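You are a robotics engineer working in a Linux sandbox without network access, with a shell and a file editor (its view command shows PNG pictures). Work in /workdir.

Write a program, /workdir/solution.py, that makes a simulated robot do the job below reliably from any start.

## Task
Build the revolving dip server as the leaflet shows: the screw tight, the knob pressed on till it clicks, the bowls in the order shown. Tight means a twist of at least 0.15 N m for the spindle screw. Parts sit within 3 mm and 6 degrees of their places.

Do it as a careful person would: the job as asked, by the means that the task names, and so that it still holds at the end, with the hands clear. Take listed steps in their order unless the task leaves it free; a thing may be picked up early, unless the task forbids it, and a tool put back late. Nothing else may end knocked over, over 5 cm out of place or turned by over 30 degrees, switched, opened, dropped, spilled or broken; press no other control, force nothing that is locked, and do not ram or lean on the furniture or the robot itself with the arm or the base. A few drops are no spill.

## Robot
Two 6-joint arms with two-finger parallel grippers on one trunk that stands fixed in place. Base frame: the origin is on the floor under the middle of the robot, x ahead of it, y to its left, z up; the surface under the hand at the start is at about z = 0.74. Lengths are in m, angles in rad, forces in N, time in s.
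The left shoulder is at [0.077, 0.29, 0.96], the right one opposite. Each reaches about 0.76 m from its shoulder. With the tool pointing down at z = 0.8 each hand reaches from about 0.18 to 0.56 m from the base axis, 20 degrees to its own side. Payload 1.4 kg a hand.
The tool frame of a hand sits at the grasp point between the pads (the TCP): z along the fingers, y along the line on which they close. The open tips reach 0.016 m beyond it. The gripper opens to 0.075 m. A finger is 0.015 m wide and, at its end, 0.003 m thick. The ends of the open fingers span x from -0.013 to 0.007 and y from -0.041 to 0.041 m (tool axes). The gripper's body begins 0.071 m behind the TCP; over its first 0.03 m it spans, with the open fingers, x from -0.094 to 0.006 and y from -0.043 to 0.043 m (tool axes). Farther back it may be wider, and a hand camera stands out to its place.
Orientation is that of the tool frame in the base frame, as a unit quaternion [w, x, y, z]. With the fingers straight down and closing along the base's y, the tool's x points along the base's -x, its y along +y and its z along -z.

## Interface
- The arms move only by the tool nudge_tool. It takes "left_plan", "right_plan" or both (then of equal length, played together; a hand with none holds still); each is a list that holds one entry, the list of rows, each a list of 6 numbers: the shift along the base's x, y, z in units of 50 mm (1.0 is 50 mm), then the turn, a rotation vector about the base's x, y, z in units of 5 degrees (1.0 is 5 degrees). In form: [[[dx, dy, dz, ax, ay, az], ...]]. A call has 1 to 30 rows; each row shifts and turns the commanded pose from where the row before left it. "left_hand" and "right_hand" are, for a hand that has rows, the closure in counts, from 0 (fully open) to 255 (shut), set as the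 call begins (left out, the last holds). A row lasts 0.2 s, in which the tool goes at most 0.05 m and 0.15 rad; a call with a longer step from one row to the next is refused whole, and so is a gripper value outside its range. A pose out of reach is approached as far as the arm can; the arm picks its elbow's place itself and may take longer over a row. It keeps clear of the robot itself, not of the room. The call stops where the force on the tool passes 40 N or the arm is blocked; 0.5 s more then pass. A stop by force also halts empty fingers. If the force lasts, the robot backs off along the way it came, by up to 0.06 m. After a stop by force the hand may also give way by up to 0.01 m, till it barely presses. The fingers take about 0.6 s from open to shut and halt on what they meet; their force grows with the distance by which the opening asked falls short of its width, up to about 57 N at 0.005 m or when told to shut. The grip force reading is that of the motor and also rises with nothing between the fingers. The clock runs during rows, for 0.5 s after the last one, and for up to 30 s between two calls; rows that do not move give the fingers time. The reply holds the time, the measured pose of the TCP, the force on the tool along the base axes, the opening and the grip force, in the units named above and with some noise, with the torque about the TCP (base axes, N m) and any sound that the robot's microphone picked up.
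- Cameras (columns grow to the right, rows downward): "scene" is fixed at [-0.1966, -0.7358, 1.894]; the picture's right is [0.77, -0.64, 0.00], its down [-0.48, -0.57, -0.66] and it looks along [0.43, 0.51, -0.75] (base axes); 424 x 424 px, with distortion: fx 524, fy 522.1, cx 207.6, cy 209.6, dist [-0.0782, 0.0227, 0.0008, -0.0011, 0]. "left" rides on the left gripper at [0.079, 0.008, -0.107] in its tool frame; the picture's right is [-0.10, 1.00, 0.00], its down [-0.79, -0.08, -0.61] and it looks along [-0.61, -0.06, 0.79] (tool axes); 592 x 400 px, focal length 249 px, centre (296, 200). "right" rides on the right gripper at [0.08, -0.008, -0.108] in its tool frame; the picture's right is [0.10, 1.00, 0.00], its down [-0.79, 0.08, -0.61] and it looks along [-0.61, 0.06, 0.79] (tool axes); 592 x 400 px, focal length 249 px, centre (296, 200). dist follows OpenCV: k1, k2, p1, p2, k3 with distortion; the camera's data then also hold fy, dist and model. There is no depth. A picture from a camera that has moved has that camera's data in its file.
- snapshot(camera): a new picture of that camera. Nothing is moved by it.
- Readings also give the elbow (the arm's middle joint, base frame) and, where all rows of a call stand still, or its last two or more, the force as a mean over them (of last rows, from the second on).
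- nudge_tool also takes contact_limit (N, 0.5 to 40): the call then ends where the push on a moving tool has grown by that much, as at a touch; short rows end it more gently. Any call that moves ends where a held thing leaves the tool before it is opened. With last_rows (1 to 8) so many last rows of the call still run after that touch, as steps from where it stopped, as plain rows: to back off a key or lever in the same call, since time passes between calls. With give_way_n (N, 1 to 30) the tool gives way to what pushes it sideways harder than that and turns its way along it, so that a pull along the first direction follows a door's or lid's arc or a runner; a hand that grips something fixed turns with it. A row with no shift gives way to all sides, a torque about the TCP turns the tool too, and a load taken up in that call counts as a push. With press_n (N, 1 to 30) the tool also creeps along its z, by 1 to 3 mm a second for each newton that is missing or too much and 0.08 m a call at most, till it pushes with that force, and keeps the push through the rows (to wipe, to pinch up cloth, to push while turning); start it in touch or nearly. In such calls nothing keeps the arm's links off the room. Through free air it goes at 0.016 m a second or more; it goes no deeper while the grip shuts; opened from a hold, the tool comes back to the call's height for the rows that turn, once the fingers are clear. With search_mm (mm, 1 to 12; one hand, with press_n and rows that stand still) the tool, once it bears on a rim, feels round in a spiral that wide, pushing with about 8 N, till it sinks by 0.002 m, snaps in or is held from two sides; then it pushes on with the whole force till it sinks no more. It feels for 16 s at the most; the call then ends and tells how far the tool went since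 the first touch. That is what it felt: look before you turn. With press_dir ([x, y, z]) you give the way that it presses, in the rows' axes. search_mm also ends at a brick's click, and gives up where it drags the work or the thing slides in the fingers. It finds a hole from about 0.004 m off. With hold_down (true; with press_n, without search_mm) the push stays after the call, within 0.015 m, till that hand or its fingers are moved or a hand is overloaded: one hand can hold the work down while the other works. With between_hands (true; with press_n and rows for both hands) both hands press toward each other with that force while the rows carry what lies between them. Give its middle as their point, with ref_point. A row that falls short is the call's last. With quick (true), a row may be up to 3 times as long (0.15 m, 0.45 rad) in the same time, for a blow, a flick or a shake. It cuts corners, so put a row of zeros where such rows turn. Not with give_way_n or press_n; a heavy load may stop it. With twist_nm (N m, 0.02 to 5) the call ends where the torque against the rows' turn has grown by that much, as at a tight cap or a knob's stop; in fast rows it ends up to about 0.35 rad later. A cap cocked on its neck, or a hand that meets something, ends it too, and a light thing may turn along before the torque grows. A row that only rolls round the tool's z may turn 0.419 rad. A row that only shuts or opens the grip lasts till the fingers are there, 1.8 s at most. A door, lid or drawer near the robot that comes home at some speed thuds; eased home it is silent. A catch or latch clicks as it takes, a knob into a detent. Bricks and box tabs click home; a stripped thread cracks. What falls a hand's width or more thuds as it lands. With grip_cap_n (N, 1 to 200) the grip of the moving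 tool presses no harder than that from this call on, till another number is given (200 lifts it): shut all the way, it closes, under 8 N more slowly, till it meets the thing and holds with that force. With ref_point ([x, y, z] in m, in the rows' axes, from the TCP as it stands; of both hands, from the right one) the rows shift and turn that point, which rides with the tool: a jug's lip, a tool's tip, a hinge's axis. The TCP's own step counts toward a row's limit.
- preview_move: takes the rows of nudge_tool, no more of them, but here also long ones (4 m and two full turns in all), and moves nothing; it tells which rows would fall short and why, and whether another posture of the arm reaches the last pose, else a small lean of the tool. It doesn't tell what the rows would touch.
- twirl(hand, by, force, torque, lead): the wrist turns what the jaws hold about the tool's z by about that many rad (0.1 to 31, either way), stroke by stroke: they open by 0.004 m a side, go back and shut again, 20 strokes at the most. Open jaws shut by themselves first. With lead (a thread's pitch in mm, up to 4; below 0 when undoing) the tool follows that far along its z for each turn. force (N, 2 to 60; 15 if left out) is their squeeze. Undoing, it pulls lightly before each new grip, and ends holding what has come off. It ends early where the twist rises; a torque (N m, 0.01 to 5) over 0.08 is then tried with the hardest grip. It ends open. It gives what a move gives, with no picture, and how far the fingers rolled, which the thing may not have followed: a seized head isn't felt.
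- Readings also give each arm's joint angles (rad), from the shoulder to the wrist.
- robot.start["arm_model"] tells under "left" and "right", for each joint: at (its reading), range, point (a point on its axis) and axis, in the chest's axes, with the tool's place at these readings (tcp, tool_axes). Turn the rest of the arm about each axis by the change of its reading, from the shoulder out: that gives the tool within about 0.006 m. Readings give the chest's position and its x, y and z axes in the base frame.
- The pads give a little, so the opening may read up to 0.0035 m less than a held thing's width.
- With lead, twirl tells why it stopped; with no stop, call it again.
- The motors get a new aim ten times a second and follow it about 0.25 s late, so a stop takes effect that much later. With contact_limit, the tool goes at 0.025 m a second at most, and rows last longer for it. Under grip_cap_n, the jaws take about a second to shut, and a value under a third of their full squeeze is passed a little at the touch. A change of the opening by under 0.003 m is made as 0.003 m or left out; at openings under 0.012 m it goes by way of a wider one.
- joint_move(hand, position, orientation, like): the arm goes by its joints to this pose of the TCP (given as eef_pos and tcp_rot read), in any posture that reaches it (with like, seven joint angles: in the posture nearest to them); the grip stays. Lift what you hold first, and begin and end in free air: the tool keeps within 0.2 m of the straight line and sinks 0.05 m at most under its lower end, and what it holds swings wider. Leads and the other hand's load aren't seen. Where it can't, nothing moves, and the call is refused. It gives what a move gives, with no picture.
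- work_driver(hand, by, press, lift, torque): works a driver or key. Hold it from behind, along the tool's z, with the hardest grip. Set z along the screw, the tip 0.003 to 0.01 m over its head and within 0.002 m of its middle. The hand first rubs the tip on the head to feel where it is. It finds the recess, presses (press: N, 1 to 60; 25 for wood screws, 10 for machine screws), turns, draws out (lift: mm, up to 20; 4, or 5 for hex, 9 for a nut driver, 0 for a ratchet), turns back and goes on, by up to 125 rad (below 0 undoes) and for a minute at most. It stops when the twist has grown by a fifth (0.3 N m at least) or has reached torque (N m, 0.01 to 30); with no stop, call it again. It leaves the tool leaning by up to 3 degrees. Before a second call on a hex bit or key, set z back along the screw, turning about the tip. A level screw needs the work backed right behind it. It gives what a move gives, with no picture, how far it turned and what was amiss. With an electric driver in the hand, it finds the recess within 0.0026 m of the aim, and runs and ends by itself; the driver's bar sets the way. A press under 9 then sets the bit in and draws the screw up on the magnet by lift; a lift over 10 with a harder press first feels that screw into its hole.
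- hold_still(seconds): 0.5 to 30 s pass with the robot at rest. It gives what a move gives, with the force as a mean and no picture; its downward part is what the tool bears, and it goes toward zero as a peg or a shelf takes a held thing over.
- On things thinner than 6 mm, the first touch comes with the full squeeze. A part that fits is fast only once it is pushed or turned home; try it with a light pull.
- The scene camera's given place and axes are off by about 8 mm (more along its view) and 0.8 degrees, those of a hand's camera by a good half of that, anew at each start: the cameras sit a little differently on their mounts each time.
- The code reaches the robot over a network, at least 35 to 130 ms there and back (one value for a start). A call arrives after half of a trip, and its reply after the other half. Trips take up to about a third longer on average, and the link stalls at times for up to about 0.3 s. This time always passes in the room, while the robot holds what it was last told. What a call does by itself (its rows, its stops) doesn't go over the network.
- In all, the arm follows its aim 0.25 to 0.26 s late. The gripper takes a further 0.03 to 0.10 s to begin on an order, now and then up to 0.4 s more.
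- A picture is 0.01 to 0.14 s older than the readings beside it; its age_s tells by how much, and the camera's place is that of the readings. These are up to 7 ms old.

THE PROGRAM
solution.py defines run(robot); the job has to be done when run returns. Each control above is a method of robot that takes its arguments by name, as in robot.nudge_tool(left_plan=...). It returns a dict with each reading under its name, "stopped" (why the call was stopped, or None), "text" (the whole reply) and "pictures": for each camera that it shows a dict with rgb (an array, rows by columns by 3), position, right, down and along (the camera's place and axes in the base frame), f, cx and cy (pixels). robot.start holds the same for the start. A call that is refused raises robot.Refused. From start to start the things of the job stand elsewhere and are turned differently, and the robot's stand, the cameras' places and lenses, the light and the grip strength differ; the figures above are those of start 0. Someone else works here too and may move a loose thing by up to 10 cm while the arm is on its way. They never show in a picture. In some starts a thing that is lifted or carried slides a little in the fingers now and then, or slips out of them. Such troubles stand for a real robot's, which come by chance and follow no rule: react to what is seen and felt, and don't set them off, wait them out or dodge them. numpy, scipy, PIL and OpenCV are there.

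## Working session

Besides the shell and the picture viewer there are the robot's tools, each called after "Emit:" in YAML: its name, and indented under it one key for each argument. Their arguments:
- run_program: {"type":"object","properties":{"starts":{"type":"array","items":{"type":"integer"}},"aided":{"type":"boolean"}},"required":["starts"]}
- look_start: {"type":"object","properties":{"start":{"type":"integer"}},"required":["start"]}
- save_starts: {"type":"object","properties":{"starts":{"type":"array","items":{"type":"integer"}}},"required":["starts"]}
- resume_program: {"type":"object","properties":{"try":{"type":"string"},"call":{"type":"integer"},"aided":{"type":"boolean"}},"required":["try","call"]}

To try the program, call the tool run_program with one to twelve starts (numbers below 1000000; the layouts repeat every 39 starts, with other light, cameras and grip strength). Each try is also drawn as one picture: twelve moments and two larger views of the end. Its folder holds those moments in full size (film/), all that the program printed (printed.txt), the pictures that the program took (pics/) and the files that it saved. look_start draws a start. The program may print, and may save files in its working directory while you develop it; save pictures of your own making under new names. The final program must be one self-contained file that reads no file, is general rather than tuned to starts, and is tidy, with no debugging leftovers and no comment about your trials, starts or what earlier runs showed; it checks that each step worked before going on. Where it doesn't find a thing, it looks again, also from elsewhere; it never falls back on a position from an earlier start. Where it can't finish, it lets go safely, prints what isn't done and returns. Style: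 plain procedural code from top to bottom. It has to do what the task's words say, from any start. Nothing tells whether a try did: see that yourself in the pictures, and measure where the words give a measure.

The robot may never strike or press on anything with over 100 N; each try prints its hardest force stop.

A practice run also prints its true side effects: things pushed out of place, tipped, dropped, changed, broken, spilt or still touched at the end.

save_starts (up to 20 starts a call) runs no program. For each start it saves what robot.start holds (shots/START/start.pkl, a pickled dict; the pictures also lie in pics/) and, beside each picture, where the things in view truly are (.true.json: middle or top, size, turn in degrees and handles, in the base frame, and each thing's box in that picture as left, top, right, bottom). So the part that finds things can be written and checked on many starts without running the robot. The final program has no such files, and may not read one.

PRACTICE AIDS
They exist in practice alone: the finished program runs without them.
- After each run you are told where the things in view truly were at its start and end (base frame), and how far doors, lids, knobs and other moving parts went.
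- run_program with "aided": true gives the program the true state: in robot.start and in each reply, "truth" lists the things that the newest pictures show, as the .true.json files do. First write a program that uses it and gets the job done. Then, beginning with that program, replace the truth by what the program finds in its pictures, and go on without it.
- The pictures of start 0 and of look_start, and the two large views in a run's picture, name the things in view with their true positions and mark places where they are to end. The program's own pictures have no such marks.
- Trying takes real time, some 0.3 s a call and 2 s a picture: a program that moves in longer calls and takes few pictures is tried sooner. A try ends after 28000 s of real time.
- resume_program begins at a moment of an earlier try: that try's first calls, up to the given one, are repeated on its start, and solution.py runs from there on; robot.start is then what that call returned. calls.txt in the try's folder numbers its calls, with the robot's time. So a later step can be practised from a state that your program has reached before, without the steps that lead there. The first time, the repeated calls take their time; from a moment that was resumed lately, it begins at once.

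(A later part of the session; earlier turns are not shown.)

```bash
cd /workdir && cat src/e_find.py
```

```text
# ---------------------------------------------------------------- finding the parts

def turned(bodies, rings=(), polarity=0):
    """A shape from measures in mm; its rings are centred: (radius, height, polarity, behind)."""
    return Bag(bodies=[[(r / 1000, z / 1000) for r, z in body] for body in bodies], polarity=polarity,
               rings=[(0, 0, r / 1000, z / 1000, sign, behind) for r, z, sign, behind in rings])


RECESSES = [0.080 * heading(-k * 0.4 * np.pi) for k in range(5)]
TOP_FACE = 0.012
TOP = turned([], [(115, 1000 * TOP_FACE, 0, False), (23.9, 16.9, 0, False), (12, 31, 1, False)])
TOP.rings += [(p[0], p[1], 0.0216, TOP_FACE - 0.0003, 0, False) for p in RECESSES]

# tiers: radius and height of the cylinders that hold a part.
# rests: the ways it can lie, as the lean of its axis in degrees and the height of its foot's middle.
# width, grip, force: the jaws' gap on it, where on its axis they take it (upright, lying), and how hard.
# seat, entry: height of its foot over the base's when it is fitted, and how far it goes in.
# topple: the slant in degrees from which it falls back on its foot.
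KINDS = {
    "glide": Bag(count=6, colour="white", tiers=[(0.0109, 0.021)], rests=[(0, 0), (90, 0.0109)],
                 width=0.0218, grip=(0.0145, 0.0083), force=25, seat=0.0135, entry=0.0075, topple=30,
                 shape=turned([[(10.9, 0), (10.9, 16.6)]], [(5.4, 17.05, 1, False)])),
    "bush": Bag(count=1, colour="brass", tiers=[(0.0108, 0.046)], rests=[(0, 0), (90, 0.0108)],
                width=0.0216, grip=(0.0335, 0.036), force=30, seat=0.021, entry=0.043, topple=10,
                shape=turned([[(10.8, 0), (10.8, 45.8)]], [(7.05, 45.8, 1, False), (7.05, 0, 1, False)])),
    "top": Bag(count=1, tiers=[(0.115, TOP_FACE), (0.024, 0.018), (0.018, 0.0325)],
               width=0.036, grip=(0.027,), force=200, seat=0.035, entry=0.0325, topple=0, shape=TOP),
    "washer": Bag(count=1, colour="white", tiers=[(0.0148, 0.009)], rests=[(0, 0.006), (0, 0)],
                  width=0.0292, grip=(0.009,), force=25, seat=0.065, entry=0.0025, topple=0,
                  shape=turned([[(14.4, 8.9), (14.4, 9)]], [(4.1, 9, 1, False)])),
    "screw": Bag(count=1, colour="steel", tiers=[(0.0064, 0.026)], rests=[(0, 0), (79, 0.0029)],
                 width=0.0124, grip=(0.025, 0.022), force=25, seat=0.063, entry=0.011, topple=-1,
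                 shape=turned([[(6.2, 18.2), (6.2, 26)], [(1.5, 0), (3.45, 1.5), (3.45, 18.2)]], polarity=1)),
    "knob": Bag(count=1, colour="brown", tiers=[(0.024, 0.0425)], rests=[(0, 0)],
                width=0.0476, grip=(0.0235,), force=200, seat=0.054, entry=0.028, topple=0,
                shape=turned([[(23.8, 0), (23.8, 31), (20.5, 36), (14, 40), (4, 42.5)]], polarity=1)),
    "bowl": Bag(count=5, colour="wood", tiers=[(0.027, 0.030)], rests=[(0, 0)],
                width=0.053, grip=(0.0215,), force=20, seat=0.0415, entry=0.006, topple=0,
                shape=turned([[(19.8, 0), (23.8, 8), (26.7, 19), (27, 30)]], [(23.9, 30, 1, False)])),
}
for spec in KINDS.values():
    spec.radius, spec.height = spec.tiers[0][0], spec.tiers[-1][1]
    spec.hull = np.vstack([circle(r, z, 24) for r, height in spec.tiers for z in (0, height)])
LOOSE_GLIDE = turned([[(10.9, 0), (10.9, 16.6)]], [(5.4, 17.05, 0, False), (10.7, 16.6, 0, False), (10.7, 0, 0, False)])
STANDING_SCREW = turned([[(6.2, 18.2), (6.2, 26)]], [(3.2, 26, 0, False)])

# the bowls' woods in the leaflet's order, clockwise from above, with their pinkness, warmth and brightness
WOODS = {"padauk": (0.243, 0.315, -1.12), "oak": (-0.003, 0.3, -0.5), "purpleheart": (0.245, 0.1, -1.07),
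         "cherry": (0.097, 0.305, -0.68), "walnut": (0.1, 0.193, -0.95)}


def hues(view):
    """Pinkness, warmth and brightness of each pixel, as logarithms."""
    red, green, blue = np.moveaxis(np.log(cv2.GaussianBlur(view.rgb.astype(np.float32), (0, 0), 0.9) + 4), 2, 0)
    return (red + blue) / 2 - green, (red - blue) / 2, green


def learn_tint(hand, views):
    """Takes the boards' colour in this hand's camera as the measure for all other colours."""
    found = []
    for view in views:
        pink, warm, light = hues(view)
        board = (pink < -0.03) & (pink > -0.16) & (abs(warm - 0.02) < 0.1) & (light > 4.5) & (view.hidden == 0)
        found.append(np.c_[pink[board], warm[board]])
    W.arm[hand].tint = np.median(np.vstack(found), 0)


def tones(view):
    """The hues of each pixel as they compare with the boards'; also which pixels look like board, table and glare."""
    pink, warm, light = hues(view)
    pink, warm = pink - W.arm[view.hand].tint[0], warm - W.arm[view.hand].tint[1]
    board = (abs(warm) < 0.1) & (abs(pink + 0.02) < 0.048)
    table = (abs(warm - 0.2) < 0.1) & (abs(pink - 0.002) < 0.047)
    red, green, blue = np.moveaxis(cv2.blur(view.rgb, (3, 3)).astype(int), 2, 0)
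    glare = np.maximum(red, green) > 228
    table |= glare & (red > green + 2) & (blue < red - 30) & (blue > 130)
    ground = ((board | table) & (view.hidden == 0) & (light > 4.0)).astype(np.float32)
    light = light - (cv2.blur(light * ground, (71, 71)) + 0.05) / (cv2.blur(ground, (71, 71)) + 0.01)
    return pink, warm, light, board, table, glare


def coloured(view, name, uv):
    """How far some pixels have a material's colour, from 0 to 1."""
    if not hasattr(view, "masks"):
        pink, warm, light, board, table, glare = tones(view)
        slope = cv2.morphologyEx(view.soft, cv2.MORPH_GRADIENT, np.ones((3, 3), np.uint8)).max(2)
        masks = dict(edge=slope > 0.04, board=board & (light > -0.8) & ~glare, table=table & (light > -0.8),
                     glare=glare, bare=(board | table) & (light > -0.8), blue=warm < -0.22,
                     brass=(pink < -0.11) & (warm > 0.25),
                     white=(abs(warm) < 0.11) & (pink > 0.028) & (light > -0.65) & ~table,
                     steel=(abs(warm) < 0.11) & ((light < -0.45) | (pink > 0.03)),
                     brown=(abs(pink - 0.115) < 0.07) & (abs(warm - 0.19) < 0.11),
                     wood=((pink > 0.05) & (warm > 0.07) | (warm > 0.29) | (light < -1.2)) & (pink > -0.14) & ~table)
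        view.masks = {key: mask * np.uint8(255) for key, mask in masks.items()}
    return sample(view.masks[name], uv) / np.float32(255)


def layer(view, name, z):
    """A colour mask laid out on the table's grid at a height, and where the camera sees that grid."""
    grid = np.stack(np.broadcast_arrays(GRID_X[:, None], GRID_Y[None, :], z), -1)
    uv = project(view, grid)
    seen = visible(view, uv) & (np.linalg.norm(grid - view.eye[0], axis=2) < 1.9 * (view.eye[0][2] - z))
    return coloured(view, name, uv) * seen, seen


def resting(kind, middle, ground, rest, yaw):
    """Pose of a part that rests on the ground with its middle over a point."""
    R = rz(yaw) @ ry(rest[0] * DEG)
    return at_height(middle - R[:, 2] * KINDS[kind].height / 2, ground + rest[1]), R


def loose_part(kind, p, R, **more):
    return Bag(kind=kind, p=p, R=R, wood=None, ball_seen=False, **more)


def middle_of(part):
    return part.p + part.R[:, 2] * KINDS[part.kind].height / 2


def lies(part):
    return part.R[2, 2] < 0.7


def alike(part, other, gap):
    """Whether two fits show a part at one place and resting in one way."""
    agreement = part.R[:, 2] @ other.R[:, 2]
    return (apart(middle_of(part), middle_of(other)) < gap and abs(part.p[2] - other.p[2]) < 0.004
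            and (agreement if part.kind == "screw" else abs(agreement)) > 0.85)


def sunk_shape(kind):
    """The shape of a part without what its seat hides."""
    spec = KINDS[kind]
    return Bag(**vars(spec.shape), sunk=spec.entry + 0.0005 if kind in ("glide", "screw", "bowl") else -1)


def loose_shape(kind, pose):
    if kind == "screw" and pose[1][2, 2] > 0.7:
        return STANDING_SCREW
    return LOOSE_GLIDE if kind == "glide" else KINDS[kind].shape


def colour_match(view, kind, pose, shifts):
    """For each shift of a part, how well its colour fills its outline and ends there."""
    points, normal, _ = outline(view, Bag(**{**vars(loose_shape(kind, pose)), "rings": []}), pose)
    if len(points) < 10:
        return np.zeros(len(shifts))
    colour, uv = KINDS[kind].colour, project(view, points + shifts[:, None])
    step = normal * (0.5 + 0.002 * view.f / ((pose[0] - view.eye[0]) @ view.eye[1][:, 2]))
    inside = uv - step * max(1, KINDS[kind].radius / 0.01)
    return ((coloured(view, colour, inside) - coloured(view, colour, uv + step)) * visible(view, uv)).mean(1)


def settle(view, kind, poses, span, close=False):
    """The best fit of a part near any of some poses. Its merit, by colour and by edges, tells how sure that is.

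    Close to the hand its shadow spoils the colours, and a large part shows an error in height.
    """
    shape, tinted = loose_shape(kind, poses[0]), 0.2 if close else 0.5
    heights = (-0.002, 0, 0.002) if close and KINDS[kind].radius > 0.02 else (0,)
    shifts = lattice(span, 0.001 if close else max(0.001, span / 5), heights)
    match = np.array([tinted * colour_match(view, kind, pose, shifts) + 2 * (1 - tinted) * edge_match(view, shape, pose, shifts)
                      for pose in poses]) - 8 * abs(shifts[:, 2])
    i, j = np.unravel_index(match.argmax(), match.shape)
    found = fit(view, shape, (poses[i][0] + shifts[j], poses[i][1]), [0.003, 0.003, 0.001, 0.01, 0.01, 0.15],
                (4, 3, 2, 2, 1.5) if close else (3, 2, 1.5))
    found.kind, found.view = kind, view
    found.merit = (1 - tinted) * found.score + tinted * colour_match(view, kind, (found.p, found.R), np.zeros((1, 3)))[0]
    return found


def peaks(values, least, gap):
    """Places on the table's grid where values are highest within a gap."""
    places, values = [], values.copy()
    while values.max() > least and len(places) < 14:
        i, j = np.unravel_index(values.argmax(), values.shape)
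        places.append(np.array([GRID_X[i], GRID_Y[j], 0.0]))
        cv2.circle(values, (int(j), int(i)), int(gap / CELL), 0, -1)
    return places


def guesses(view, kind, spot, span, close=False):
    """Fits of a part near a point, one for each way that it may rest there."""
    spec, found, heights = KINDS[kind], [], support()
    for rest in spec.rests:
        ground = float(cell(heights, spot + circle(0 if rest[0] else 0.7 * spec.radius, 0, 8)).max())
        middle = on_plane(view, project(view, spot), ground + rest[1] + np.cos(rest[0] * DEG) * spec.height / 2)
        for yaws in np.arange(0, 180 if kind == "bush" else 360, 20).reshape(-1, 3) if rest[0] else [[0]]:
            found.append(settle(view, kind, [resting(kind, middle, ground, rest, a * DEG) for a in yaws], span, close))
    return found


def detect(view, kind, region):
    """All likely parts of a kind that a picture shows within a region of the table's grid."""
    spec, found = KINDS[kind], []
    level = np.maximum(support(), MAT) + (0.005 if kind == "screw" else spec.height / 2)
    mask, radius = layer(view, spec.colour, level)[0], spec.radius / CELL
    blobs = average(mask, disc(radius)) - 0.7 * average(mask, disc(2.2 * radius + 2, 1.6 * radius + 1))
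    for spot in peaks(blobs * region, 0.3, 1.7 * spec.radius + 0.004):
        fits = guesses(view, kind, at_height(spot, cell(level, spot)), 0.004 + spec.height / 5)
        found += [f for f in fits if f.merit > max(0.5, max(g.merit for g in fits) - 0.1) and f.count >= 12]
    return found


def share(views, name, z):
    """In what share of the pictures each cell of the table's grid has a colour."""
    masks, seen = zip(*[layer(view, name, z) for view in views])
    return sum(masks) / np.maximum(sum(seen), 1)


def map_table(views):
    """Maps the two boards, the bare patches and the blue key."""
    area = (abs(GRID_X[:, None] - W.middle[0]) < 0.32) & (abs(GRID_Y - W.middle[1]) < 0.62)
    board = share(views, "board", MAT) / (1.05 - share(views, "glare", MAT))
    W.ground = np.full(board.shape, TABLE, np.float32)
    for side in (-1, 1):
        cells = grown(grown((board > 0.6) & area & (side * (GRID_Y - W.middle[1]) > 0), -0.0075), 0.0075)
        count, labels, stats, _ = cv2.connectedComponentsWithStats(cells.astype(np.uint8))
        if count > 1:
            largest = labels == 1 + stats[1:, 4].argmax()
            touching = np.unique(labels[cells & grown(grown(largest, 0.06), 0.06)])
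            corners = cv2.boxPoints(cv2.minAreaRect(cv2.findNonZero(np.isin(labels, touching).astype(np.uint8))))
            cv2.fillConvexPoly(W.ground, np.round(corners).astype(np.int32), MAT)
    W.bare = np.where(W.ground > TABLE + 0.001, board > 0.4, share(views, "bare", TABLE) > 0.45) & area
    W.key = grown(grown((share(views, "blue", 0.837) > 0.5) & area, -0.004), 0.008)
    W.region = grown(grown(grown(W.bare, -0.005), 0.045), -0.03) | (W.ground > TABLE + 0.001)


def in_sight(view, part):
    middle = middle_of(part)
    return (visible(view, project(view, middle + circle(KINDS[part.kind].radius, 0, 6))).all()
            and norm(middle - view.eye[0]) < 1.9 * (view.eye[0][2] - middle[2]))


def gather(kind, views, region, gap):
    """Likely parts of a kind; each has the merit that all pictures of its place give it, less the worst."""
    tried, parts = [], []
    for f in sorted((f for view in views for f in detect(view, kind, region)), key=lambda f: -f.merit * min(f.count, 30)):
        if not cell(region, middle_of(f)) or any(alike(f, g, gap) for g in tried):
            continue
        tried.append(f)
        seen = [f] + [settle(view, kind, [(f.p, f.R)], 0.6 * gap) for view in views if view is not f.view and in_sight(view, f)]
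        merits = sorted([g.merit for g in seen] + [0.5] * (len(seen) == 1), reverse=True)
        seen = [g for g in seen if g.merit > 0.5]
        best = max(seen, key=lambda g: g.merit ** 3 * g.count)
        scatter = np.median([apart(middle_of(g), middle_of(best)) for g in seen])
        merit = np.mean(merits[:max(2, len(merits) - 1)]) - 12 * scatter
        parts.append(loose_part(kind, best.p, best.R, seen=seen, merit=merit))
    return parts


def take_stock(views, gap, sought=None):
    """The loose parts; where two claim the same place, the surer one has it. The sought kind may lie on the server."""
    wanted = {kind: spec.count - sum(seat.kind == kind for seat in W.fitted) for kind, spec in KINDS.items()}
    server = near(W.base, 0.115 if is_fitted("top") else 0.1)
    face = server.copy()
    for part in fitted_parts():
        if sought and part.kind != "top" and not (part.kind == "glide" and is_fitted("top")):
            face &= ~near(part.p, KINDS[part.kind].radius + min(KINDS[sought].radius - 0.002, 0.009))
    table = W.region & (near(shoulder("left"), 0.7) | near(shoulder("right"), 0.7))
    found = [part for kind in KINDS if wanted[kind] and kind != "top"
             for part in gather(kind, views, np.where(server, face & (kind == sought), table), gap)]
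    parts = []
    for part in sorted(found, key=lambda part: 0.12 * sum(apart(p, middle_of(part)) < 0.02 for p in W.empty) - part.merit):
        room = all(apart(middle_of(part), middle_of(other))
                   > (0.8 if other.kind == part.kind else 1.05) * (KINDS[part.kind].radius + KINDS[other.kind].radius)
                   for other in parts)
        if room and part.merit > 0.5 and sum(other.kind == part.kind for other in parts) < wanted[part.kind]:
            parts.append(part)
        elif room: note('  spare', part.kind, '%.2f' % part.merit, part.p.round(3), lies(part))  #D
    return parts + (find_top(views) if wanted["top"] else [])


def name_woods(bowls):
    """Gives each loose bowl the wood, of those not yet fitted, that its colour suits."""
    names, looks = [name for name in WOODS if not any(seat.wood == name for seat in W.fitted)], []
    for bowl in bowls:
        pixels = []
        for found in bowl.seen:
            uv = project(found.view, found.p + np.vstack([circle(r, 0.03) for r in (0.008, 0.015, 0.022)]))
            values = sample(np.dstack(tones(found.view)[:3]).astype(np.float32), uv)[visible(found.view, uv)]
            pixels += [v for v in values if v[2] >= np.median(values[:, 2])]
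        looks.append(np.median(pixels, 0))
    misfit = [[norm((tone - WOODS[name]) / [0.012, 0.027, 0.11]) ** 2 for name in names] for tone in looks]
    for i, j in zip(*linear_sum_assignment(np.reshape(misfit, (len(looks), len(names))))):
        bowls[i].wood = names[j]
        note('wood', names[j], looks[i], bowls[i].p)  #D


def note_landmarks(parts):
    """Upright parts that several pictures show tie those pictures together."""
    for part in parts:
        if part.kind in ("glide", "bowl") and not lies(part):
            seen, height = [f for f in part.seen if f.merit > 0.68 and f.count > 20], 0.8 * KINDS[part.kind].height
            rays = [(f.view, f.view.eye[1].T @ (f.p + height * UP - f.view.eye[0]), part.p[2] + height) for f in seen]
            W.landmarks += [rays] * (len(rays) > 1)


def fit_top(view, pose, span):
    """Full pose of the round top as this picture has it, or None."""
    (p, R), rim, shifts = pose, Bag(bodies=[], rings=TOP.rings[:3], polarity=0), lattice(span, 0.002)
    p = p + shifts[edge_match(view, rim, pose, shifts).argmax()]
    shifts, yaws = lattice(0.004, 0.002), np.arange(0, 72, 2) * DEG
    match = np.array([edge_match(view, TOP, (p, R @ rz(a)), shifts) for a in yaws])
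    i, j = np.unravel_index(match.argmax(), match.shape)
    found = fit(view, TOP, (p + shifts[j], R @ rz(yaws[i])), [0.006] * 3 + [0.05] * 3, (6, 4, 3, 2, 2, 1.5))
    return found if found.score > 0.45 and found.count > 70 else None


def find_top(views):
    """The top, as a list of one part or none: a pale disc on a board, or else a large round edge anywhere."""
    pale = share(views, "table", MAT + TOP_FACE)
    disc_match = (average(pale, disc(44)) - 0.6 * average(pale, disc(52, 48))) * grown(W.ground > TABLE + 0.001, 0.02)
    edges = share(views, "edge", MAT + TOP_FACE)
    ring_match = (average(edges, disc(48, 44)) - average(edges, disc(56, 52))) * W.region
    for spot in peaks(disc_match, 0.35, 0.05)[:2] + peaks(ring_match, 0.05, 0.03)[:6]:
        for height in (MAT, TABLE, MAT + 0.016):
            fits = [fit_top(view, (at_height(spot, height), np.eye(3)), 0.024) for view in views
                    if apart(view.eye[0], spot) < 0.3]
            best = max(filter(None, fits), key=lambda found: found.count * found.score, default=None)
            if best and best.score > 0.55:
                return [loose_part("top", best.p, best.R)]
    return []
```

```bash
cd /workdir && cp -r src src_bak_c10 && cat det.py && cat rep.py && cat bias.py | head -50 && ls runs | tail -30
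```

```text
from off import *
def setup(r):
    D=load(r); D['T']=world(D); vs=D['by']
    W.sightings=[(Bag(**vs[s[0]]),s[1],s[2]) for s in D['sightings']]; W.landmarks=[]; W.barred=[]; W.empty=[]
    v,p,R=W.sightings[0]; e=place_camera(v,D['models'][v.hand]); W.base=e[0]+e[1]@p; W.base_yaw=np.arctan2(*(e[1]@R)[1::-1,0])
    update_models(); D['models']={h:W.arm[h].model for h in SIDE}; W.middle=W.base
    D['V']=V=[getview(D,d) for d in D['views'] if d['tag']=='survey' or ('look_about' in d['tag'] and d['n']<104)]
    for h in SIDE: learn_tint(h,[v for v in D['V'] if v.hand==h])
    map_table(V); note_landmarks(take_stock(V,.016)); update_models()
    for v in V: develop(v)
    list_parts(V); return D
def report(D):
    T=D['truth0']+[t for d in D['views'] if d['n']<104 for t in d['truth'] or []]; out=[]
    for p in W.loose:
        c=[t for t in T if p.kind in t['name'].split()[-1]]
        if not c: continue
        t=min(c,key=lambda t:apart(t['centre'],middle_of(p))); e=apart(t['centre'],middle_of(p))
        bad=e>.016 or (t['tilt']>45)!=bool(lies(p)) or (p.kind=='bowl' and t['name'].split()[0]!=p.wood)
        if bad or getattr(p,'merit',1)<.75: out.append('%s%s %.2f e%.0f'%('BAD ' if bad else '',p.kind,getattr(p,'merit',1),e*1e3))
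    return out
if __name__=='__main__':
  S=pickle.load(open('v/stock.pkl','rb')) if os.path.exists('v/stock.pkl') else {}
  for r in sorted(os.path.basename(r) for a in sys.argv[1:] for r in glob.glob('runs/'+a)):
    D=setup(r); W.reply={'t':0}; N=NOTES[:]; checkpoint('x'); S[r]=CHECK[-1][2]; NOTES.clear()
    k=max(i for i,n in enumerate(N) if 'wood' in n); N=N[[i for i,n in enumerate(N[:k]) if 'spare' in n or 1][0]:]
    sp=sorted({' '.join(n.split()[2:4]) for n in N if 'spare' in n},key=lambda s:-float(s.split()[1]))[:3]
    print(r,len(W.loose),report(D),sp,' '.join(n.split()[2][:3]+n[n.index('[',3):n.index(']',5)+1] for n in sorted(N) if 'wood' in n),flush=True)
  pickle.dump(S,open('v/stock.pkl','wb'))
import sys,glob,re,os
for r in sorted((r for a in sys.argv[1:] for r in glob.glob('/workdir/runs/'+a)),key=lambda r:(r.split('_')[0],int(r.split('start')[1]))):
    if not os.path.exists(r+'/notes.txt'): print(r,'no notes'); continue
    N=open(r+'/notes.txt').read().split('\n'); ev=[]; kind=''; low=0
    for n in N:
        m=re.match(r'\[(\d+)\] *(.*)',n)
        if not m: 
            if 'Error' in n: ev.append(n[:100])
            continue
        c,t=m.groups()
        if t.startswith('move'):
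            kind=t.split()[1]; low=0
            if not t.endswith('None'): ev.append(c+':stage '+kind)
        if re.match('lowered (?!left|right)',t):
            low+=1
            if low>1: ev.append(c+':retry '+kind)
        if re.match('SLIPPED|NOT |NO WAY|EMPTY|MISSED|SEARCH|dragged',t) or 'NONE' in t: ev.append(c+':'+re.sub(r'\s+',' ',t)[:46])
        if t.startswith('!') and not re.search('torque grew|heard: snap|left the tool',t): ev.append(c+':'+re.sub(r'stopped in row|None|\(.*? hand\)|hand out of reach, approached as far as the arm can|the arm would|\s+(?=\s)','',t)[:70])
    st=[n.split() for n in N if '] stroke' in n]
    P=open(r+'/printed.txt').read().strip().split('\n')[-1][:70]
    print(os.path.basename(r),'|',P,'|',N[-2].split()[0],'%.0fs'%float(N[-2].split()[-1]),'strokes',[s[2] for s in st[-4:]],st[-1][3] if st else '','snap' if any('heard: snap' in n for n in N) else '')
    if ev: print('    ','; '.join(ev[:int(os.environ.get('N',14))]),'...' if len(ev)>int(os.environ.get('N',14)) else '')
import re,glob,sys,collections,numpy as np
S=collections.defaultdict(list)
V=lambda s:np.array([float(x) for x in s.split()])
for f in sorted(glob.glob('runs/'+sys.argv[1]+'/notes.txt')):
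    for l in open(f):
        m=re.match(r'\[(\d+)\] move (\w+) (\w+) (\S+) \[[^\]]*\] \[([^\]]*)\] (None)?',l)
        if m: a=V(m[5]); yaw,tilt=np.radians(a[2]),a[3]; k=0; M=np.array([[np.cos(yaw),np.sin(yaw)],[-np.sin(yaw),np.cos(yaw)]])
        m=re.search(r'(hover|lowered) (\w+) err.*believed \[([^\]]*)\] true \[([^\]]*)\]',l)
        if m and m[1]=='hover': hb,ht=V(m[3]),V(m[4])
        elif m:
            k+=1; t=V(m[4]); cut={'glide':4.5,'washer':2,'screw':6,'bowl':3.5}.get(m[2])
            if cut and k<3 and np.hypot(*(ht-hb)[:2])<5: S[m[2],'neg' if tilt<-12 else '0-10' if tilt<12 else '15-25' if tilt<27 else '30+'].append((*(M@ht[:2]),*(M@(ht-hb)[:2]),t[2]<cut,*(M@V(m[3])[:2]-M@hb[:2])))
np.set_printoptions(precision=1,suppress=True,linewidth=200)
for k,v in sorted(S.items()):
    v=np.array(v); ok=v[:,4]>0
    print(k,len(v),'true-believed',v[:,2:4].mean(0),'sd',v[:,2:4].std(0),'| in',ok.sum(),'along',v[ok,0].mean().round(1),'| out along',v[~ok,0],'across',v[~ok,1],'slide',v[~ok,5:].mean(0) if (~ok).any() else '')
023_start32
023_start35
024_start13
024_start24
024_start26
024_start30
024_start35
025_start1
025_start11
025_start26
025_start36
025_start7
026_start15
026_start19
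026_start23
026_start38
026_start9
027_start78
027_start80
027_start82
027_start83
027_start84
028_start83
029_start47
029_start49
029_start51
029_start53
029_start55
029_start57
029_start59
```

```bash
cd /workdir && cat src/b_move.py
```

```text
# ---------------------------------------------------------------- maps of the table

CELL = 0.0025
GRID_X, GRID_Y = np.arange(0.1, 0.85, CELL), np.arange(-0.65, 0.72, CELL)


def cell(grid, points):
    """Values of a map of the table under points."""
    i = np.clip(((points[..., 0] - GRID_X[0]) / CELL + 0.5).astype(int), 0, len(GRID_X) - 1)
    j = np.clip(((points[..., 1] - GRID_Y[0]) / CELL + 0.5).astype(int), 0, len(GRID_Y) - 1)
    return grid[i, j]


def near(p, radius):
    return (GRID_X[:, None] - p[0]) ** 2 + (GRID_Y - p[1]) ** 2 < radius ** 2


def disc(radius, inner=-1.0):
    s = np.arange(-int(radius), int(radius) + 1)
    r = np.hypot(s[:, None], s)
    mask = ((r <= radius) & (r > inner)).astype(np.float32)
    return mask / mask.sum()


def average(values, kernel):
    return cv2.filter2D(values.astype(np.float32), -1, kernel, borderType=cv2.BORDER_CONSTANT)


def spread(grid, distance):
    """Each cell takes the highest value within a distance or, below zero, the lowest."""
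    kernel = (disc(abs(distance) / CELL + 0.01) > 0).astype(np.uint8)
    return (cv2.dilate if distance > 0 else cv2.erode)(grid.astype(np.float32), kernel)


def grown(mask, distance):
    return spread(mask, distance) > 0


def elbow_room(mask):
    """How far each cell of a mask is from the mask's edge."""
    return cv2.distanceTransform(np.pad(mask, 1).astype(np.uint8), cv2.DIST_L2, 5)[1:-1, 1:-1] * CELL


def circle(radius, z, count=36, x=0.0, y=0.0):
    a = (np.arange(count) + 0.5) * 2 * np.pi / count
    return np.c_[x + radius * np.cos(a), y + radius * np.sin(a), np.full(count, z)]


# ---------------------------------------------------------------- the hand's shape, in tool axes

CAMERA = np.array([0.079, 0, -0.107])
FINGER_EDGES = [[(-4.8, 0, 15.8), (-17, 0, 3), (-55, 0, -39.5)], [(-4.8, 2.6, 15.8), (-17, 4, 3), (-55, 4, -39.5)],
                [(0, 0, 15.8), (5.8, 0, 15.8), (5.8, 0, -60)],
                [(0, 2.6, 15.8), (5.8, 2.6, 15.8), (5.6, 7.5, -10.7), (5.5, 21.5, -43.5), (6, 30, -62)]]
FINGER_POINTS = np.vstack([np.linspace(a, b, 2 + int(norm(np.subtract(a, b)) / 8))
                           for edge in FINGER_EDGES for a, b in zip(edge, edge[1:])]) / 1000
BODY_POINTS = np.vstack(
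    [[(x, y, -0.064) for x in np.linspace(-0.098, 0.012, 9) for y in np.linspace(-0.048, 0.048, 7)],
     [(x, y, z) for x in (-0.098, 0.014) for y in np.linspace(-0.05, 0.05, 7) for z in (-0.08, -0.1, -0.12)]]
    + [circle(r, z, 10, x) for r, z, x in ((0.012, -0.085, 0.079), (0.026, -0.1, 0.079), (0.026, -0.12, 0.085),
                                           (0.018, -0.105, 0.045), (0.055, -0.14, -0.044), (0.05, -0.18, -0.044))])


@lru_cache(64)
def hand_points(width):
    finger = FINGER_POINTS + [0, width / 2, 0]
    return np.vstack([finger, finger * [1, -1, 1], BODY_POINTS])


# ---------------------------------------------------------------- motion

RUN_UP = np.array([0.022, 0.04, 0.04, -0.08, -0.025, 0])  # each joint comes from the side that a descent keeps
LAG = np.array([3, 14, 5, -7, -5, 0]) / 1000
STIFFNESS = np.array([80, 80, 80, 10, 10, 10])


def send(hand, rows, width=None, **options):
    """One nudge_tool call; rows are shifts in m and turns in rad. False if it ended early."""
    arm = W.arm[hand]
    options[hand + "_plan"] = [[[float(v) for v in np.r_[r[:3] / 0.05, r[3:] / (5 * DEG)]] for r in rows]]
    if width is not None:
        options[hand + "_hand"] = int(round(255 * (1 - np.clip(width / 0.075, 0, 1))))
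    W.reply = W.robot.nudge_tool(**options)
    text = W.reply["text"]
    if W.reply["stopped"] or "out of reach" in text:
        arm.command = read_pose(hand)
    else:
        for r in rows:
            arm.command = arm.command[0] + r[:3], turn(r[3:]) @ arm.command[1]
    W.heard += [line for line in text.splitlines() if line.startswith("heard")]
    if arm.held and (opening(hand) < 0.4 * arm.held.gripped or "left the tool" in text):
        raise Slipped(f"the {arm.held.kind} slipped from the fingers")
    return not (W.reply["stopped"] or "robot's body" in text or "leant on" in text)


def still(count):
    return [np.zeros(6)] * count


def rows_to(start, goal, pace):
    shift, spin = goal[0] - start[0], turn_vector(goal[1] @ start[1].T)
    count = int(max(1, np.ceil(norm(shift) / pace), np.ceil(norm(spin) / 0.125)))
    return [np.r_[shift, spin] / count] * count


def drive(hand, joints, pace=0.04, **options):
    """Commands the arm through sets of joint angles; False if it was stopped."""
    last, rows = W.arm[hand].command, []
    for q in joints:
        goal = forward(hand, np.clip(q, JOINT_LOW - 0.04, JOINT_HIGH + 0.03))
        rows += rows_to(last, goal, pace)
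        last = goal
    return all(send(hand, rows[i:i + 30], **options) for i in range(0, len(rows), 30))


def follow(hand, poses, pace=0.04, **options):
    """Moves the tool through true poses; False if it was stopped."""
    return drive(hand, [motor_angles(hand, p, R) + W.arm[hand].lag for p, R in poses], pace, **options)


def sink(hand, depth, pace=0.004):
    """Lowers the tool straight down; False if it was stopped."""
    count = int(np.clip(np.ceil(abs(depth) / pace), 1, 30))
    return send(hand, [np.r_[0, 0, -depth / count, 0, 0, 0]] * count)


def lower(hand, depth):
    """Lowers the tool in short stages till it has gone a depth or is held up."""
    start, stages = tool_pose(hand)[0][2], int(max(1, np.ceil(depth / 0.012)))
    for k in range(1, stages + 1):
        if not sink(hand, depth / stages) or start - tool_pose(hand)[0][2] < k * depth / stages - 0.006:
            break


def pulled_in(hand, p, R):
    """The place nearest to p, toward the shoulder or else away from it, that the tool reaches."""
    for back in np.r_[np.arange(0, 0.15, 0.004), -np.arange(0, 0.1, 0.004)]:
        q = p - back * heading(bearing(hand, p))
        if slack(hand, q, R) > -0.02:
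            return q
    return p


def rise(hand, height):
    """Lifts the tool straight up till it has gained a height, as far as its reach allows."""
    (p, R), aim = tool_pose(hand), 0.0
    for _ in range(3):
        short = p[2] + height - tool_pose(hand)[0][2]
        if short < 0.004:
            break
        follow(hand, [(pulled_in(hand, p + (aim + s * (short + 0.005)) * UP, R), R) for s in (0.5, 1)], 0.009)
        aim += short + 0.005


def back_off(hand):
    """After a stop, brings all joints back into their range in one step and draws up, and away from the body."""
    last, (p, R) = W.arm[hand].command, forward(hand, np.clip(read_angles(hand), JOINT_LOW, JOINT_HIGH))
    away = np.r_[0.012 * ("robot's body" in W.reply["text"]), 0, 0.005, 0, 0, 0]
    send(hand, [np.r_[p + 0.015 * UP - last[0], turn_vector(R @ last[1].T)]] + still(1) + [away] * 4, quick=True)


def arc(hand, start, goal, floor):
    """Poses on a way round the shoulder from one pose to another, no lower than floor."""
    ends = []
    for p, R in (start, goal):
        yaw, tilt = angles_of(R)
        side = bearing(hand, p)
        ends.append(np.array([side, apart(p, shoulder(hand)), max(p[2], floor), wrap(yaw - side), tilt]))
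    change = ends[1] - ends[0]
    length = norm(change[:3] * [max(ends[0][1], ends[1][1]), 1, 1])
    poses = []
    for s in np.linspace(0, 1, int(max(length / 0.034, norm([change[0] + change[3], change[4]]) / 0.115)) + 2):
        side, r, z, veer, tilt = ends[0] + s * change
        R = attitude(side + veer, tilt)
        poses.append((pulled_in(hand, at_height(shoulder(hand) + r * heading(side), z), R), R))
    return poses


def travel(hand, p, R):
    """Takes the tool to a pose, no higher than it must go to clear all things; False if its way is barred."""
    arm, other = W.arm[hand], "left" if hand == "right" else "right"
    if not W.arm[other].parked:
        park(other)
    arm.parked = False
    points = hand_points(opening(hand))
    if arm.held:
        points = np.vstack([points, arm.held.p + arm.held.hull @ arm.held.R.T])
    heights = spread(relief(), 0.02) + 0.02
    for _ in range(2):
        start, floor = tool_pose(hand), 0.0
        way = arc(hand, start, (p, R), floor)
        for place, axes in (pose for a, b in zip(way, way[1:]) for pose in (a, ((a[0] + b[0]) / 2, a[1]), b)):
            body = place + points @ axes.T
            floor = max(floor, place[2] + (cell(heights, body) - body[:, 2]).max())
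        way = arc(hand, start, (p, R), floor)
        way = way[:1] * (1 + (floor > start[0][2] + 0.005)) + way[1:] + way[-1:] * int(floor > p[2] + 0.005)
        if follow(hand, way + [(pulled_in(hand, p, R), R)], 0.018 if arm.held else 0.04):
            return True
        back_off(hand)
    return False


def park(hand):
    W.arm["left"].parked = W.arm["right"].parked = True
    if not any(travel(hand, np.array([x, 0.41 * SIDE[hand], 0.96]), attitude(0.2 * SIDE[hand], 5 * DEG)) for x in (0.28, 0.32)):
        raise Unfinished(f"the {hand} arm is blocked")
    W.arm[hand].parked = True


def approach(hand, p, R, within):
    """Comes to a pose from above, always the same way, and learns by how much the joints lag."""
    arm, q = W.arm[hand], motor_angles(hand, p, R)
    for gain in (0.9, 0.6, 0.6):
        if not drive(hand, [q + arm.lag - s * RUN_UP for s in (1, 1, 0.65, 0.3, 0, 0)]):
            return False
        lag = arm.lag + gain * (q - inverse(hand, *read_pose(hand))) * [1, 1, 1, 1, 1, 0]
        arm.lag = np.clip(lag, -0.07, 0.07)
        miss = tool_pose(hand)[0] - p
        note('   approach', (rz(bearing(hand, p)).T @ miss * 1e3).round(1))  #D
        if norm(miss * [1, 1, 0.35]) < within:
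            break
    return True


def clicked():
    return any("snap" in sound or "click" in sound for sound in W.heard)


def press(hand, forces):
    """Pushes straight down with rising force till a click is heard, then eases off."""
    rest, q = inverse(hand, *W.arm[hand].command), read_angles(hand)
    lever = np.array([forward(hand, q + dq)[0][2] - forward(hand, q)[0][2] for dq in 1e-4 * np.eye(6)]) / 1e-4
    for force in forces:
        if clicked() or not drive(hand, [rest - force * lever / STIFFNESS] * 2, 0.005):
            break
        st(hand, 'press %d' % force)  #D
    drive(hand, [rest] * 2, 0.01)
```

```bash
cd /workdir && python3 bias.py '02[5-9]*'; N=60 python3 rep.py '029*' '027*'
```

```text
('bowl', '0-10') 24 true-believed [1.4 0.3] sd [0.7 0.6] | in 21 along 1.3 | out along [3.4 2.1 1.5] across [ 1.1  1.4 -0.6] slide [-0.4 -0.6]
('bowl', '15-25') 44 true-believed [1.3 0.3] sd [0.9 0.7] | in 37 along 0.9 | out along [4.  0.5 1.9 2.2 1.1 1.  2.2] across [-1.3  1.  -0.5  0.   0.1 -0.6  0.8] slide [0.2 0.2]
('bowl', '30+') 52 true-believed [0.6 0.2] sd [1.3 0.8] | in 35 along 0.3 | out along [ 1.1  3.1  1.9  3.1  2.5  2.9  2.7 -3.8 -0.7 -0.5 -0.7  0.5 -0.2 -1.9 -2.1  2.2  0.8] across [ 0.4  1.   1.1  1.   0.9 -0.4  0.6 -1.2 -1.7  1.1  0.8  0.7 -0.9  2.2  0.4  0.6  0.8] slide [ 2.  -0.3]
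('glide', '0-10') 115 true-believed [ 0.3 -0.1] sd [0.7 0.5] | in 113 along 0.0 | out along [0.8 4. ] across [-0.8  1. ] slide [-1.7 -0.1]
('glide', '15-25') 32 true-believed [ 0.5 -0.3] sd [1.2 0.5] | in 25 along 0.2 | out along [-0.   2.3  0.7  0.4  2.3  2.4 -0.9] across [ 0.4 -0.3 -0.6  0.6 -0.4 -0.7 -0.3] slide [ 0.4 -0.1]
('glide', '30+') 5 true-believed [0.8 0. ] sd [0.6 0.5] | in 5 along 0.6 | out along [] across [] slide 
('screw', '15-25') 1 true-believed [ 1.7 -0.1] sd [0. 0.] | in 1 along 2.1 | out along [] across [] slide 
('screw', '30+') 18 true-believed [0.6 0.1] sd [1.  0.5] | in 15 along 0.2 | out along [1.7 1.8 2.1] across [0.8 0.3 0.6] slide [11.6 -0.1]
('screw', 'neg') 7 true-believed [ 0.  -0.2] sd [1.1 0.8] | in 7 along 0.2 | out along [] across [] slide 
('washer', '0-10') 3 true-believed [ 0.3 -0.4] sd [0.5 0.6] | in 2 along -0.3 | out along [0.2] across [0.1] slide [1.2 0.5]
('washer', '15-25') 24 true-believed [ 1.4 -0.3] sd [1.9 0.7] | in 12 along 0.4 | out along [ 2.   3.5  3.5 -5.1 -0.8  3.5  2.8  5.5  2.7  0.6  3.3  3.3] across [-0.6 -0.7 -0.5 -2.1 -0.8 -0.9 -0.1  1.6  1.6  0.9 -0.6  0.8] slide [1.7 0.3]
('washer', '30+') 2 true-believed [ 0.7 -0.1] sd [1.  0.1] | in 1 along -0.0 | out along [2.1] across [0.7] slide [2.4 1. ]
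027_start78 | The dip server is built. | [809] 100s strokes ['91', '52', '66', '7'] 5.96 snap
     392:stage screw 
027_start80 | The dip server is built. | [1183] 133s strokes ['173', '173', '125', '2'] 7.37 snap
     117:dragged [0.4132 0.0537 0.74 ] [0.4139 0.0494 0; 140:SLIPPED glide [0.4944 0.0574 0.7708]; 416:stage screw; 421:stage screw; 426:stage screw; 431:stage screw; 436:stage screw; 852:retry bowl; 862:retry bowl; 887:retry bowl; 982:retry bowl; 997:retry bowl; 1006:retry bowl; 1026:retry bowl; 1041:retry bowl; 1061:retry bowl; 1075:retry bowl; 1089:EMPTY [('bowl', ([0.025, 0.076, 0.042]))]; 1089:SEARCH bowl 
027_start82 | The dip server is built. | [1010] 103s strokes ['173', '87', '90', '30'] 6.39 snap
     117:dragged [0.382 0.0788 0.74 ] [0.3807 0.0804 0.; 224:retry glide; 443:retry washer; 452:retry washer; 893:retry bowl; 918:retry bowl; 931:retry bowl; 946:retry bowl; 968:NOT IN bowl 
027_start83 | Not done: the screw did not come tight | [607] 96s strokes []  
     116:dragged [0.4067 0.059 0.74 ] [0.4038 0.0627 0.; 427:retry washer; 436:retry washer; 441:stage screw; 513:retry screw; 526:retry screw; 537:retry screw; 561:MISSED HEAD 0.0000 [-0.0011 0.0012 -0.0021]; 571:MISSED HEAD 0.0000 [-0.0009 0.0011 -0.0012]; 583:MISSED HEAD 0.0004 [ 0.0003 0.0011 -0.0011]; 593:MISSED HEAD 0.0000 [-0.0009 0.0007 -0.0009]; 603:MISSED HEAD 0.0000 [-0.0009 0.0016 -0.0022] 
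027_start84 | The dip server is built. | [842] 93s strokes ['58', '76', '7', '8'] 6.07 snap
     120:dragged [0.3442 0.0987 0.74 ] [0.3509 0.1029 0; 713:!  ["right : row 5 (row 5:  meet the robot's body; short by 0.003 m an; 715:!  ["right : row 1 (row 1:  meet the robot's body; short by 0.004 m an 
029_start47 | The dip server is built. | [887] 119s strokes ['174', '99', '58', '11'] 5.82 snap
     400:stage screw; 414:refind screw NONE; 414:SEARCH screw; 472:stage screw 
029_start49 | The dip server is built. | [1134] 96s strokes ['174', '101', '59', '13'] 5.83 snap
     117:dragged [0.4152 0.0659 0.74 ] [0.4141 0.067 0.; 331:retry glide; 448:stage screw; 901:retry bowl; 922:retry bowl; 947:retry bowl; 970:retry bowl; 979:retry bowl; 994:retry bowl; 1008:retry bowl; 1011:NOT IN bowl; 1061:retry bowl; 1070:retry bowl; 1090:retry bowl; 1104:retry bowl; 1125:retry bowl 
029_start51 | The dip server is built. | [933] 100s strokes ['91', '30', '32', '33'] 6.81 snap
     116:dragged [0.4153 0.0521 0.74 ] [0.4175 0.0483 0; 440:stage screw; 924:retry bowl 
029_start53 | Not done: the glides did not stay in their places | [1372] 252s strokes []  
     263:EMPTY [('glide', ([-0.035, -0.061, 0.014]))]; 263:SEARCH glide; 362:retry glide; 438:EMPTY [('glide', ([0.07 , 0. , 0.014])), ('gli; 438:SEARCH glide; 568:EMPTY [('glide', ([-0.07 , 0. , 0.014]))]; 568:SEARCH glide; 727:EMPTY [('glide', ([0.035, 0.061, 0.014])), ('g; 727:SEARCH glide; 823:NOT IN glide; 867:NOT IN glide; 910:NOT IN glide; 953:NOT IN glide; 1011:retry glide; 1022:retry glide; 1044:retry glide; 1048:NO WAY glide [([0.462 , 0.0438, 0.7608]), ([0.; 1048:SEARCH glide; 1146:EMPTY [('glide', ([-0.035, 0.061, 0.014]))]; 1146:SEARCH glide; 1314:stage glide; 1371:EMPTY [('glide', ([0.035, 0.061, 0.014])), ('g 
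029_start55 | The dip server is built. | [869] 96s strokes ['174', '174', '71', '29'] 5.61 snap
     116:dragged [0.4163 0.0515 0.74 ] [0.4156 0.0433 0; 441:retry washer; 446:stage screw 
029_start57 | The dip server is built. | [881] 85s strokes ['60', '174', '29', '30'] 6.15 snap
     116:dragged [0.42 0.0963 0.74 ] [0.421 0.0935 0.74; 419:retry washer; 427:stage screw; 476:NOT IN screw 
029_start59 | The dip server is built. | [924] 91s strokes ['69', '31', '34', '37'] 5.81 snap
     117:dragged [0.4145 0.0452 0.74 ] [0.4139 0.0396 0; 443:stage screw; 490:NOT IN screw 
```

```bash
cd /workdir && cat off.py rs.py src/dev.py && cat src/xf.py && head -c 600 src/xr.py
```

```text
import glob,pickle,os,sys,zlib
for _f in sorted(glob.glob('/workdir/src/[a-h]_*.py'))+['/workdir/src/dev.py']: exec(compile(open(_f).read(),_f,'exec'))
from mont import mont
list_parts=_list_parts; save=lambda:None
np.set_printoptions(precision=4,suppress=True,linewidth=190)
def load(run):
    run=glob.glob(f'/workdir/runs/{run}')[0]
    D=pickle.load(open(run+'/log.pkl','rb')); D['run']=run
    files=[f for f in sorted(glob.glob(run+'/pics/*.png'),key=lambda f:int(os.path.basename(f).split('_')[0])) if not os.path.basename(f).startswith('000')]
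    files=files[len(files)-len(D['views']):]
    for d,f in zip(D['views'],files): d['file']=f
    D['by']={d['n']:d for d in D['views']}; D['models']={h:np.r_[m,np.zeros(21-len(m))] for h,m in D['models'].items()}
    W.arm={h:Bag(model=D['models'][h],mount=D['mounts'][h][0],mount_weight=D['mounts'][h][1],held=None,tint=D.get('tints',{}).get(h)) for h in SIDE}
    W.robot=Bag(n=0,truth=D['truth0']); W.fitted=[]; W.loose=[]
    return D
def state(D,i):
    vars(W).update(pickle.loads(zlib.decompress(D['check'][i][2])))
def getview(D,d,model=None):
    if isinstance(d,int):
        d=D['by'][max(n for n in D['by'] if n<=d)]
        c=[i for i,c in enumerate(D['check']) if c[0]<=d['n']]
        if c: state(D,c[-1])
        W.base,W.base_yaw,W.fitted=d['base'],d['yaw'],d['fitted']; W.arm[d['hand']].held=d['held'] and Bag(**vars(d['held'])); W.robot.truth=d['truth']
    v=Bag(**d); v.rgb=cv2.imread(d['file'])[...,::-1].copy()
    W.arm[v.hand].model=D['models'][v.hand] if model is None else model
    develop(v); return v
def draw(v,items,s=2,box=None,col=(0,255,0)):
    im=np.ascontiguousarray(v.rgb[...,::-1]); x0=y0=0
    if box is not None:
        x0,y0=max(0,int(box[0])),max(0,int(box[1])); im=im[y0:int(box[3]),x0:int(box[2])]
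    im=cv2.resize(im,None,fx=s,fy=s,interpolation=cv2.INTER_CUBIC)
    for shape,pose in items:
        P=outline(v,shape,pose)[0]
        for u in project(v,P): cv2.circle(im,tuple(np.round((u-[x0,y0]+.5)*s-.5).astype(int).tolist()),0 if s<3 else 1,col,-1)
    return im
def world(D):
    th={}
    for d in [dict(truth=D['truth0'])]+D['views']:
        for t in d['truth'] or []: th[(t['name'],tuple(np.round(t['centre'],2)))]=t
    return list(th.values())
def flush():
    print('\n'.join(NOTES)); NOTES.clear()
# python3 rs.py RUN checkpoint_index -> src/xr.py (resume from a checkpoint)
import sys,pickle,base64,os
sys.path.insert(0,'.')
import solution
import __main__
D=pickle.load(open('runs/%s/log.pkl'%sys.argv[1],'rb'))
n,label,blob=D['check'][int(sys.argv[2])]
open('src/xr.py','w').write('''def job(robot):
    restore(robot, %d, %r)
    try:
        build()
        print("The dip server is built.")
    except Unfinished as trouble:
        print("Not done:", trouble)
    withdraw()
def run(robot): dev_run(robot, job)
'''%(n,base64.b64encode(blob).decode()))
print(n,label,len(blob))


# ---- development logging
import pickle, time, traceback, zlib, base64, resource
LOG, NOTES, VIEWS, CHECK = [], [], [], []
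def note(*a):
    with np.printoptions(precision=4, suppress=True, linewidth=200):
        NOTES.append('[%d] ' % getattr(getattr(W, 'robot', 0), 'n', 0) + ' '.join(('%.4f' % x) if isinstance(x, float) else str(x) for x in a).replace('array', ''))
def extra(r): return [x for x in r['text'].split('\n') if not x.startswith(('left_','right_','t:','chest','right joints','left joints','stops so far','stopped in row'))]
class Spy:
    def __init__(s, robot): s.r = robot; s.start = robot.start; s.Refused = robot.Refused; s.n = 0; s.truth = robot.start.get('truth')
    def __getattr__(s, name):
        def call(**k):
            r = getattr(s.r, name)(**k); s.n += 1
            if r.get('truth'): s.truth = r['truth']
            LOG.append(dict(n=s.n, call=name, args=k, r={a: b for a, b in r.items() if a not in ('pictures', 'text', 'truth')}, extra=extra(r)))
            if name != 'snapshot' and (extra(r) or r['stopped']): note('!', str(r['stopped']).replace('; the commanded pose is now the measured one', ''), extra(r))
            return r
        return call
_look = look
def look(hand):
    v = _look(hand)
    d = {k: getattr(v, k) for k in ('hand', 'q', 'tool', 'width', 'f', 'mount', 'centre')}
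    held = W.arm[hand].held
    d.update(n=W.robot.n, model=W.arm[hand].model.copy(), truth=W.robot.truth, tag=traceback.extract_stack()[-2].name + '/' + traceback.extract_stack()[-3].name,
             held=held and Bag(**{**vars(held), 'loose': None}), base=getattr(W, 'base', None), yaw=getattr(W, 'base_yaw', None), fitted=list(W.fitted))
    VIEWS.append(d); v.n = W.robot.n
    return v
def true(name): return [t for t in W.robot.truth or [] if name in t['name'].split()[-1]]
def truth(label, kind, part, goal=None):
    """believed against true place of a part, relative to the server if a goal is given"""
    if part is None or not true(kind): return note('  ', label, kind, 'unseen' if part else 'NONE', *([] if goal is None else ['believed', ((part.p - goal) * 1e3).round(1)]))
    c = part.p + part.R[:, 2] * KINDS[kind].height / 2
    t = min(true(kind), key=lambda t: norm(c - t['centre']))
    out = ['err', ((c - t['centre']) * 1e3).round(1), 'tilt', t['tilt'], round(lean_of(part.R)[0] / DEG), 'z', t['foot_top_z']]
    b = true('base') or true('top')
    if goal is not None and b:
        seat = at_height(np.array(b[0]['centre']) + goal - W.base, goal[2])
        out += ['believed', ((part.p - goal) * 1e3).round(1), 'true', ((t['centre'] - part.R[:, 2] * KINDS[kind].height / 2 - seat) * 1e3).round(1)]
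    note('  ', label, kind, *out)
def st(hand, label):
    note('  ', label, hand, (tool_pose(hand)[0] * 1e3).round(1), 'F', W.reply[hand + '_force'], 'w', opening(hand), 'gf', W.reply[hand + '_finger_force'])
def checkpoint(label):
    S = {k: v for k, v in vars(W).items() if k not in ('robot', 'reply', 'sightings', 'landmarks', 'costs', 'obstacles')}
    S['loose'] = [Bag(**{k: v for k, v in vars(p).items() if k not in ('seen', 'view')}) for p in W.loose]
    CHECK.append((W.robot.n, label, zlib.compress(pickle.dumps(S), 9))); note('=====', len(CHECK) - 1, label, 't=%.0f' % W.reply['t'], usage()); save()
def restore(robot, n, blob):
    vars(W).update(pickle.loads(zlib.decompress(base64.b64decode(blob)))); W.robot, W.reply = robot, robot.start; robot.n = n
    if 'left_eef_pos' not in W.reply: W.reply = robot.hold_still(seconds=.5)
def usage():
    u = resource.getrusage(resource.RUSAGE_SELF); return 'mem %d cpu %.0f' % (u.ru_maxrss >> 10, u.ru_utime + u.ru_stime)
def save():
    open('notes.txt', 'w').write('\n'.join(NOTES) + '\n')
    pickle.dump(dict(log=LOG, views=VIEWS, truth0=W.robot.start.get('truth'), models={h: W.arm[h].model for h in SIDE}, check=CHECK,
                     tints={h: getattr(W.arm[h], 'tint', None) for h in SIDE},
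                     sightings=[(v.n, p, R) for v, p, R in getattr(W, 'sightings', [])],
                     mounts={h: (W.arm[h].mount, W.arm[h].mount_weight) for h in SIDE}), open('log.pkl', 'wb'))
_list_parts = list_parts
def list_parts(*a):
    _list_parts(*a); checkpoint('listed')
def dev_run(robot, job):
    t0 = time.time()
    try:
        job(Spy(robot))
    except Exception:
        note(traceback.format_exc()); print(traceback.format_exc()[-500:])
    finally:
        note('real time', time.time() - t0, usage()); save()
_run = run
def run(robot): dev_run(robot, _run)
def job(robot):
    restore(robot, 551, 'eNrt3QuclHW9+PHnAUHRjpZa2ilLz189aHhPs9KGMLNEOF7y0sVoF1YXWFjcXUItEzBAdDPTQT0qmUdLvKTmJTPDWf95qWOWpNkxL2V41MQkL11Ox/QMu4AL7M5l95mZ55nn/Xn1MZFl9pnf8/l955nZ2WX2RosuDXo4LTuyc1hzU0PbpOzx2c7hJ7a1zpw+Kdv5jukzp804ZfcJE1vbmnafNrOlY3JDW1vDKdnOt0xoa5rYOr29o23mxI7s+dnOYd0fme3cePqkng85Pzs2mJc9KGzMLsgemR05Nhw3Khy345D52eaNO4dN6jhlRtOqPzbkhPdnF57Z8xFDO8MDsuPHjz/0jTzd/xgbdGQbF47p2mTT4MoZB2ZIkiRJkiRJkiRJkiRJkiRJkiRJkiRJkiRJkiRJkiRJkiRJkiRJkiRJkiRJkiRJkiRJkiRJkiRJkiRJkiRJkiRJkiRJkiRJkiRJkiRJkiRJkiRJkiRJkiRJkiRJkiRJkiRJkiRJkiRJkiRJkiRJkiRJkiRJkiRJkiRJkiRJkiRJkiRJkiRJkiRJkiR
```

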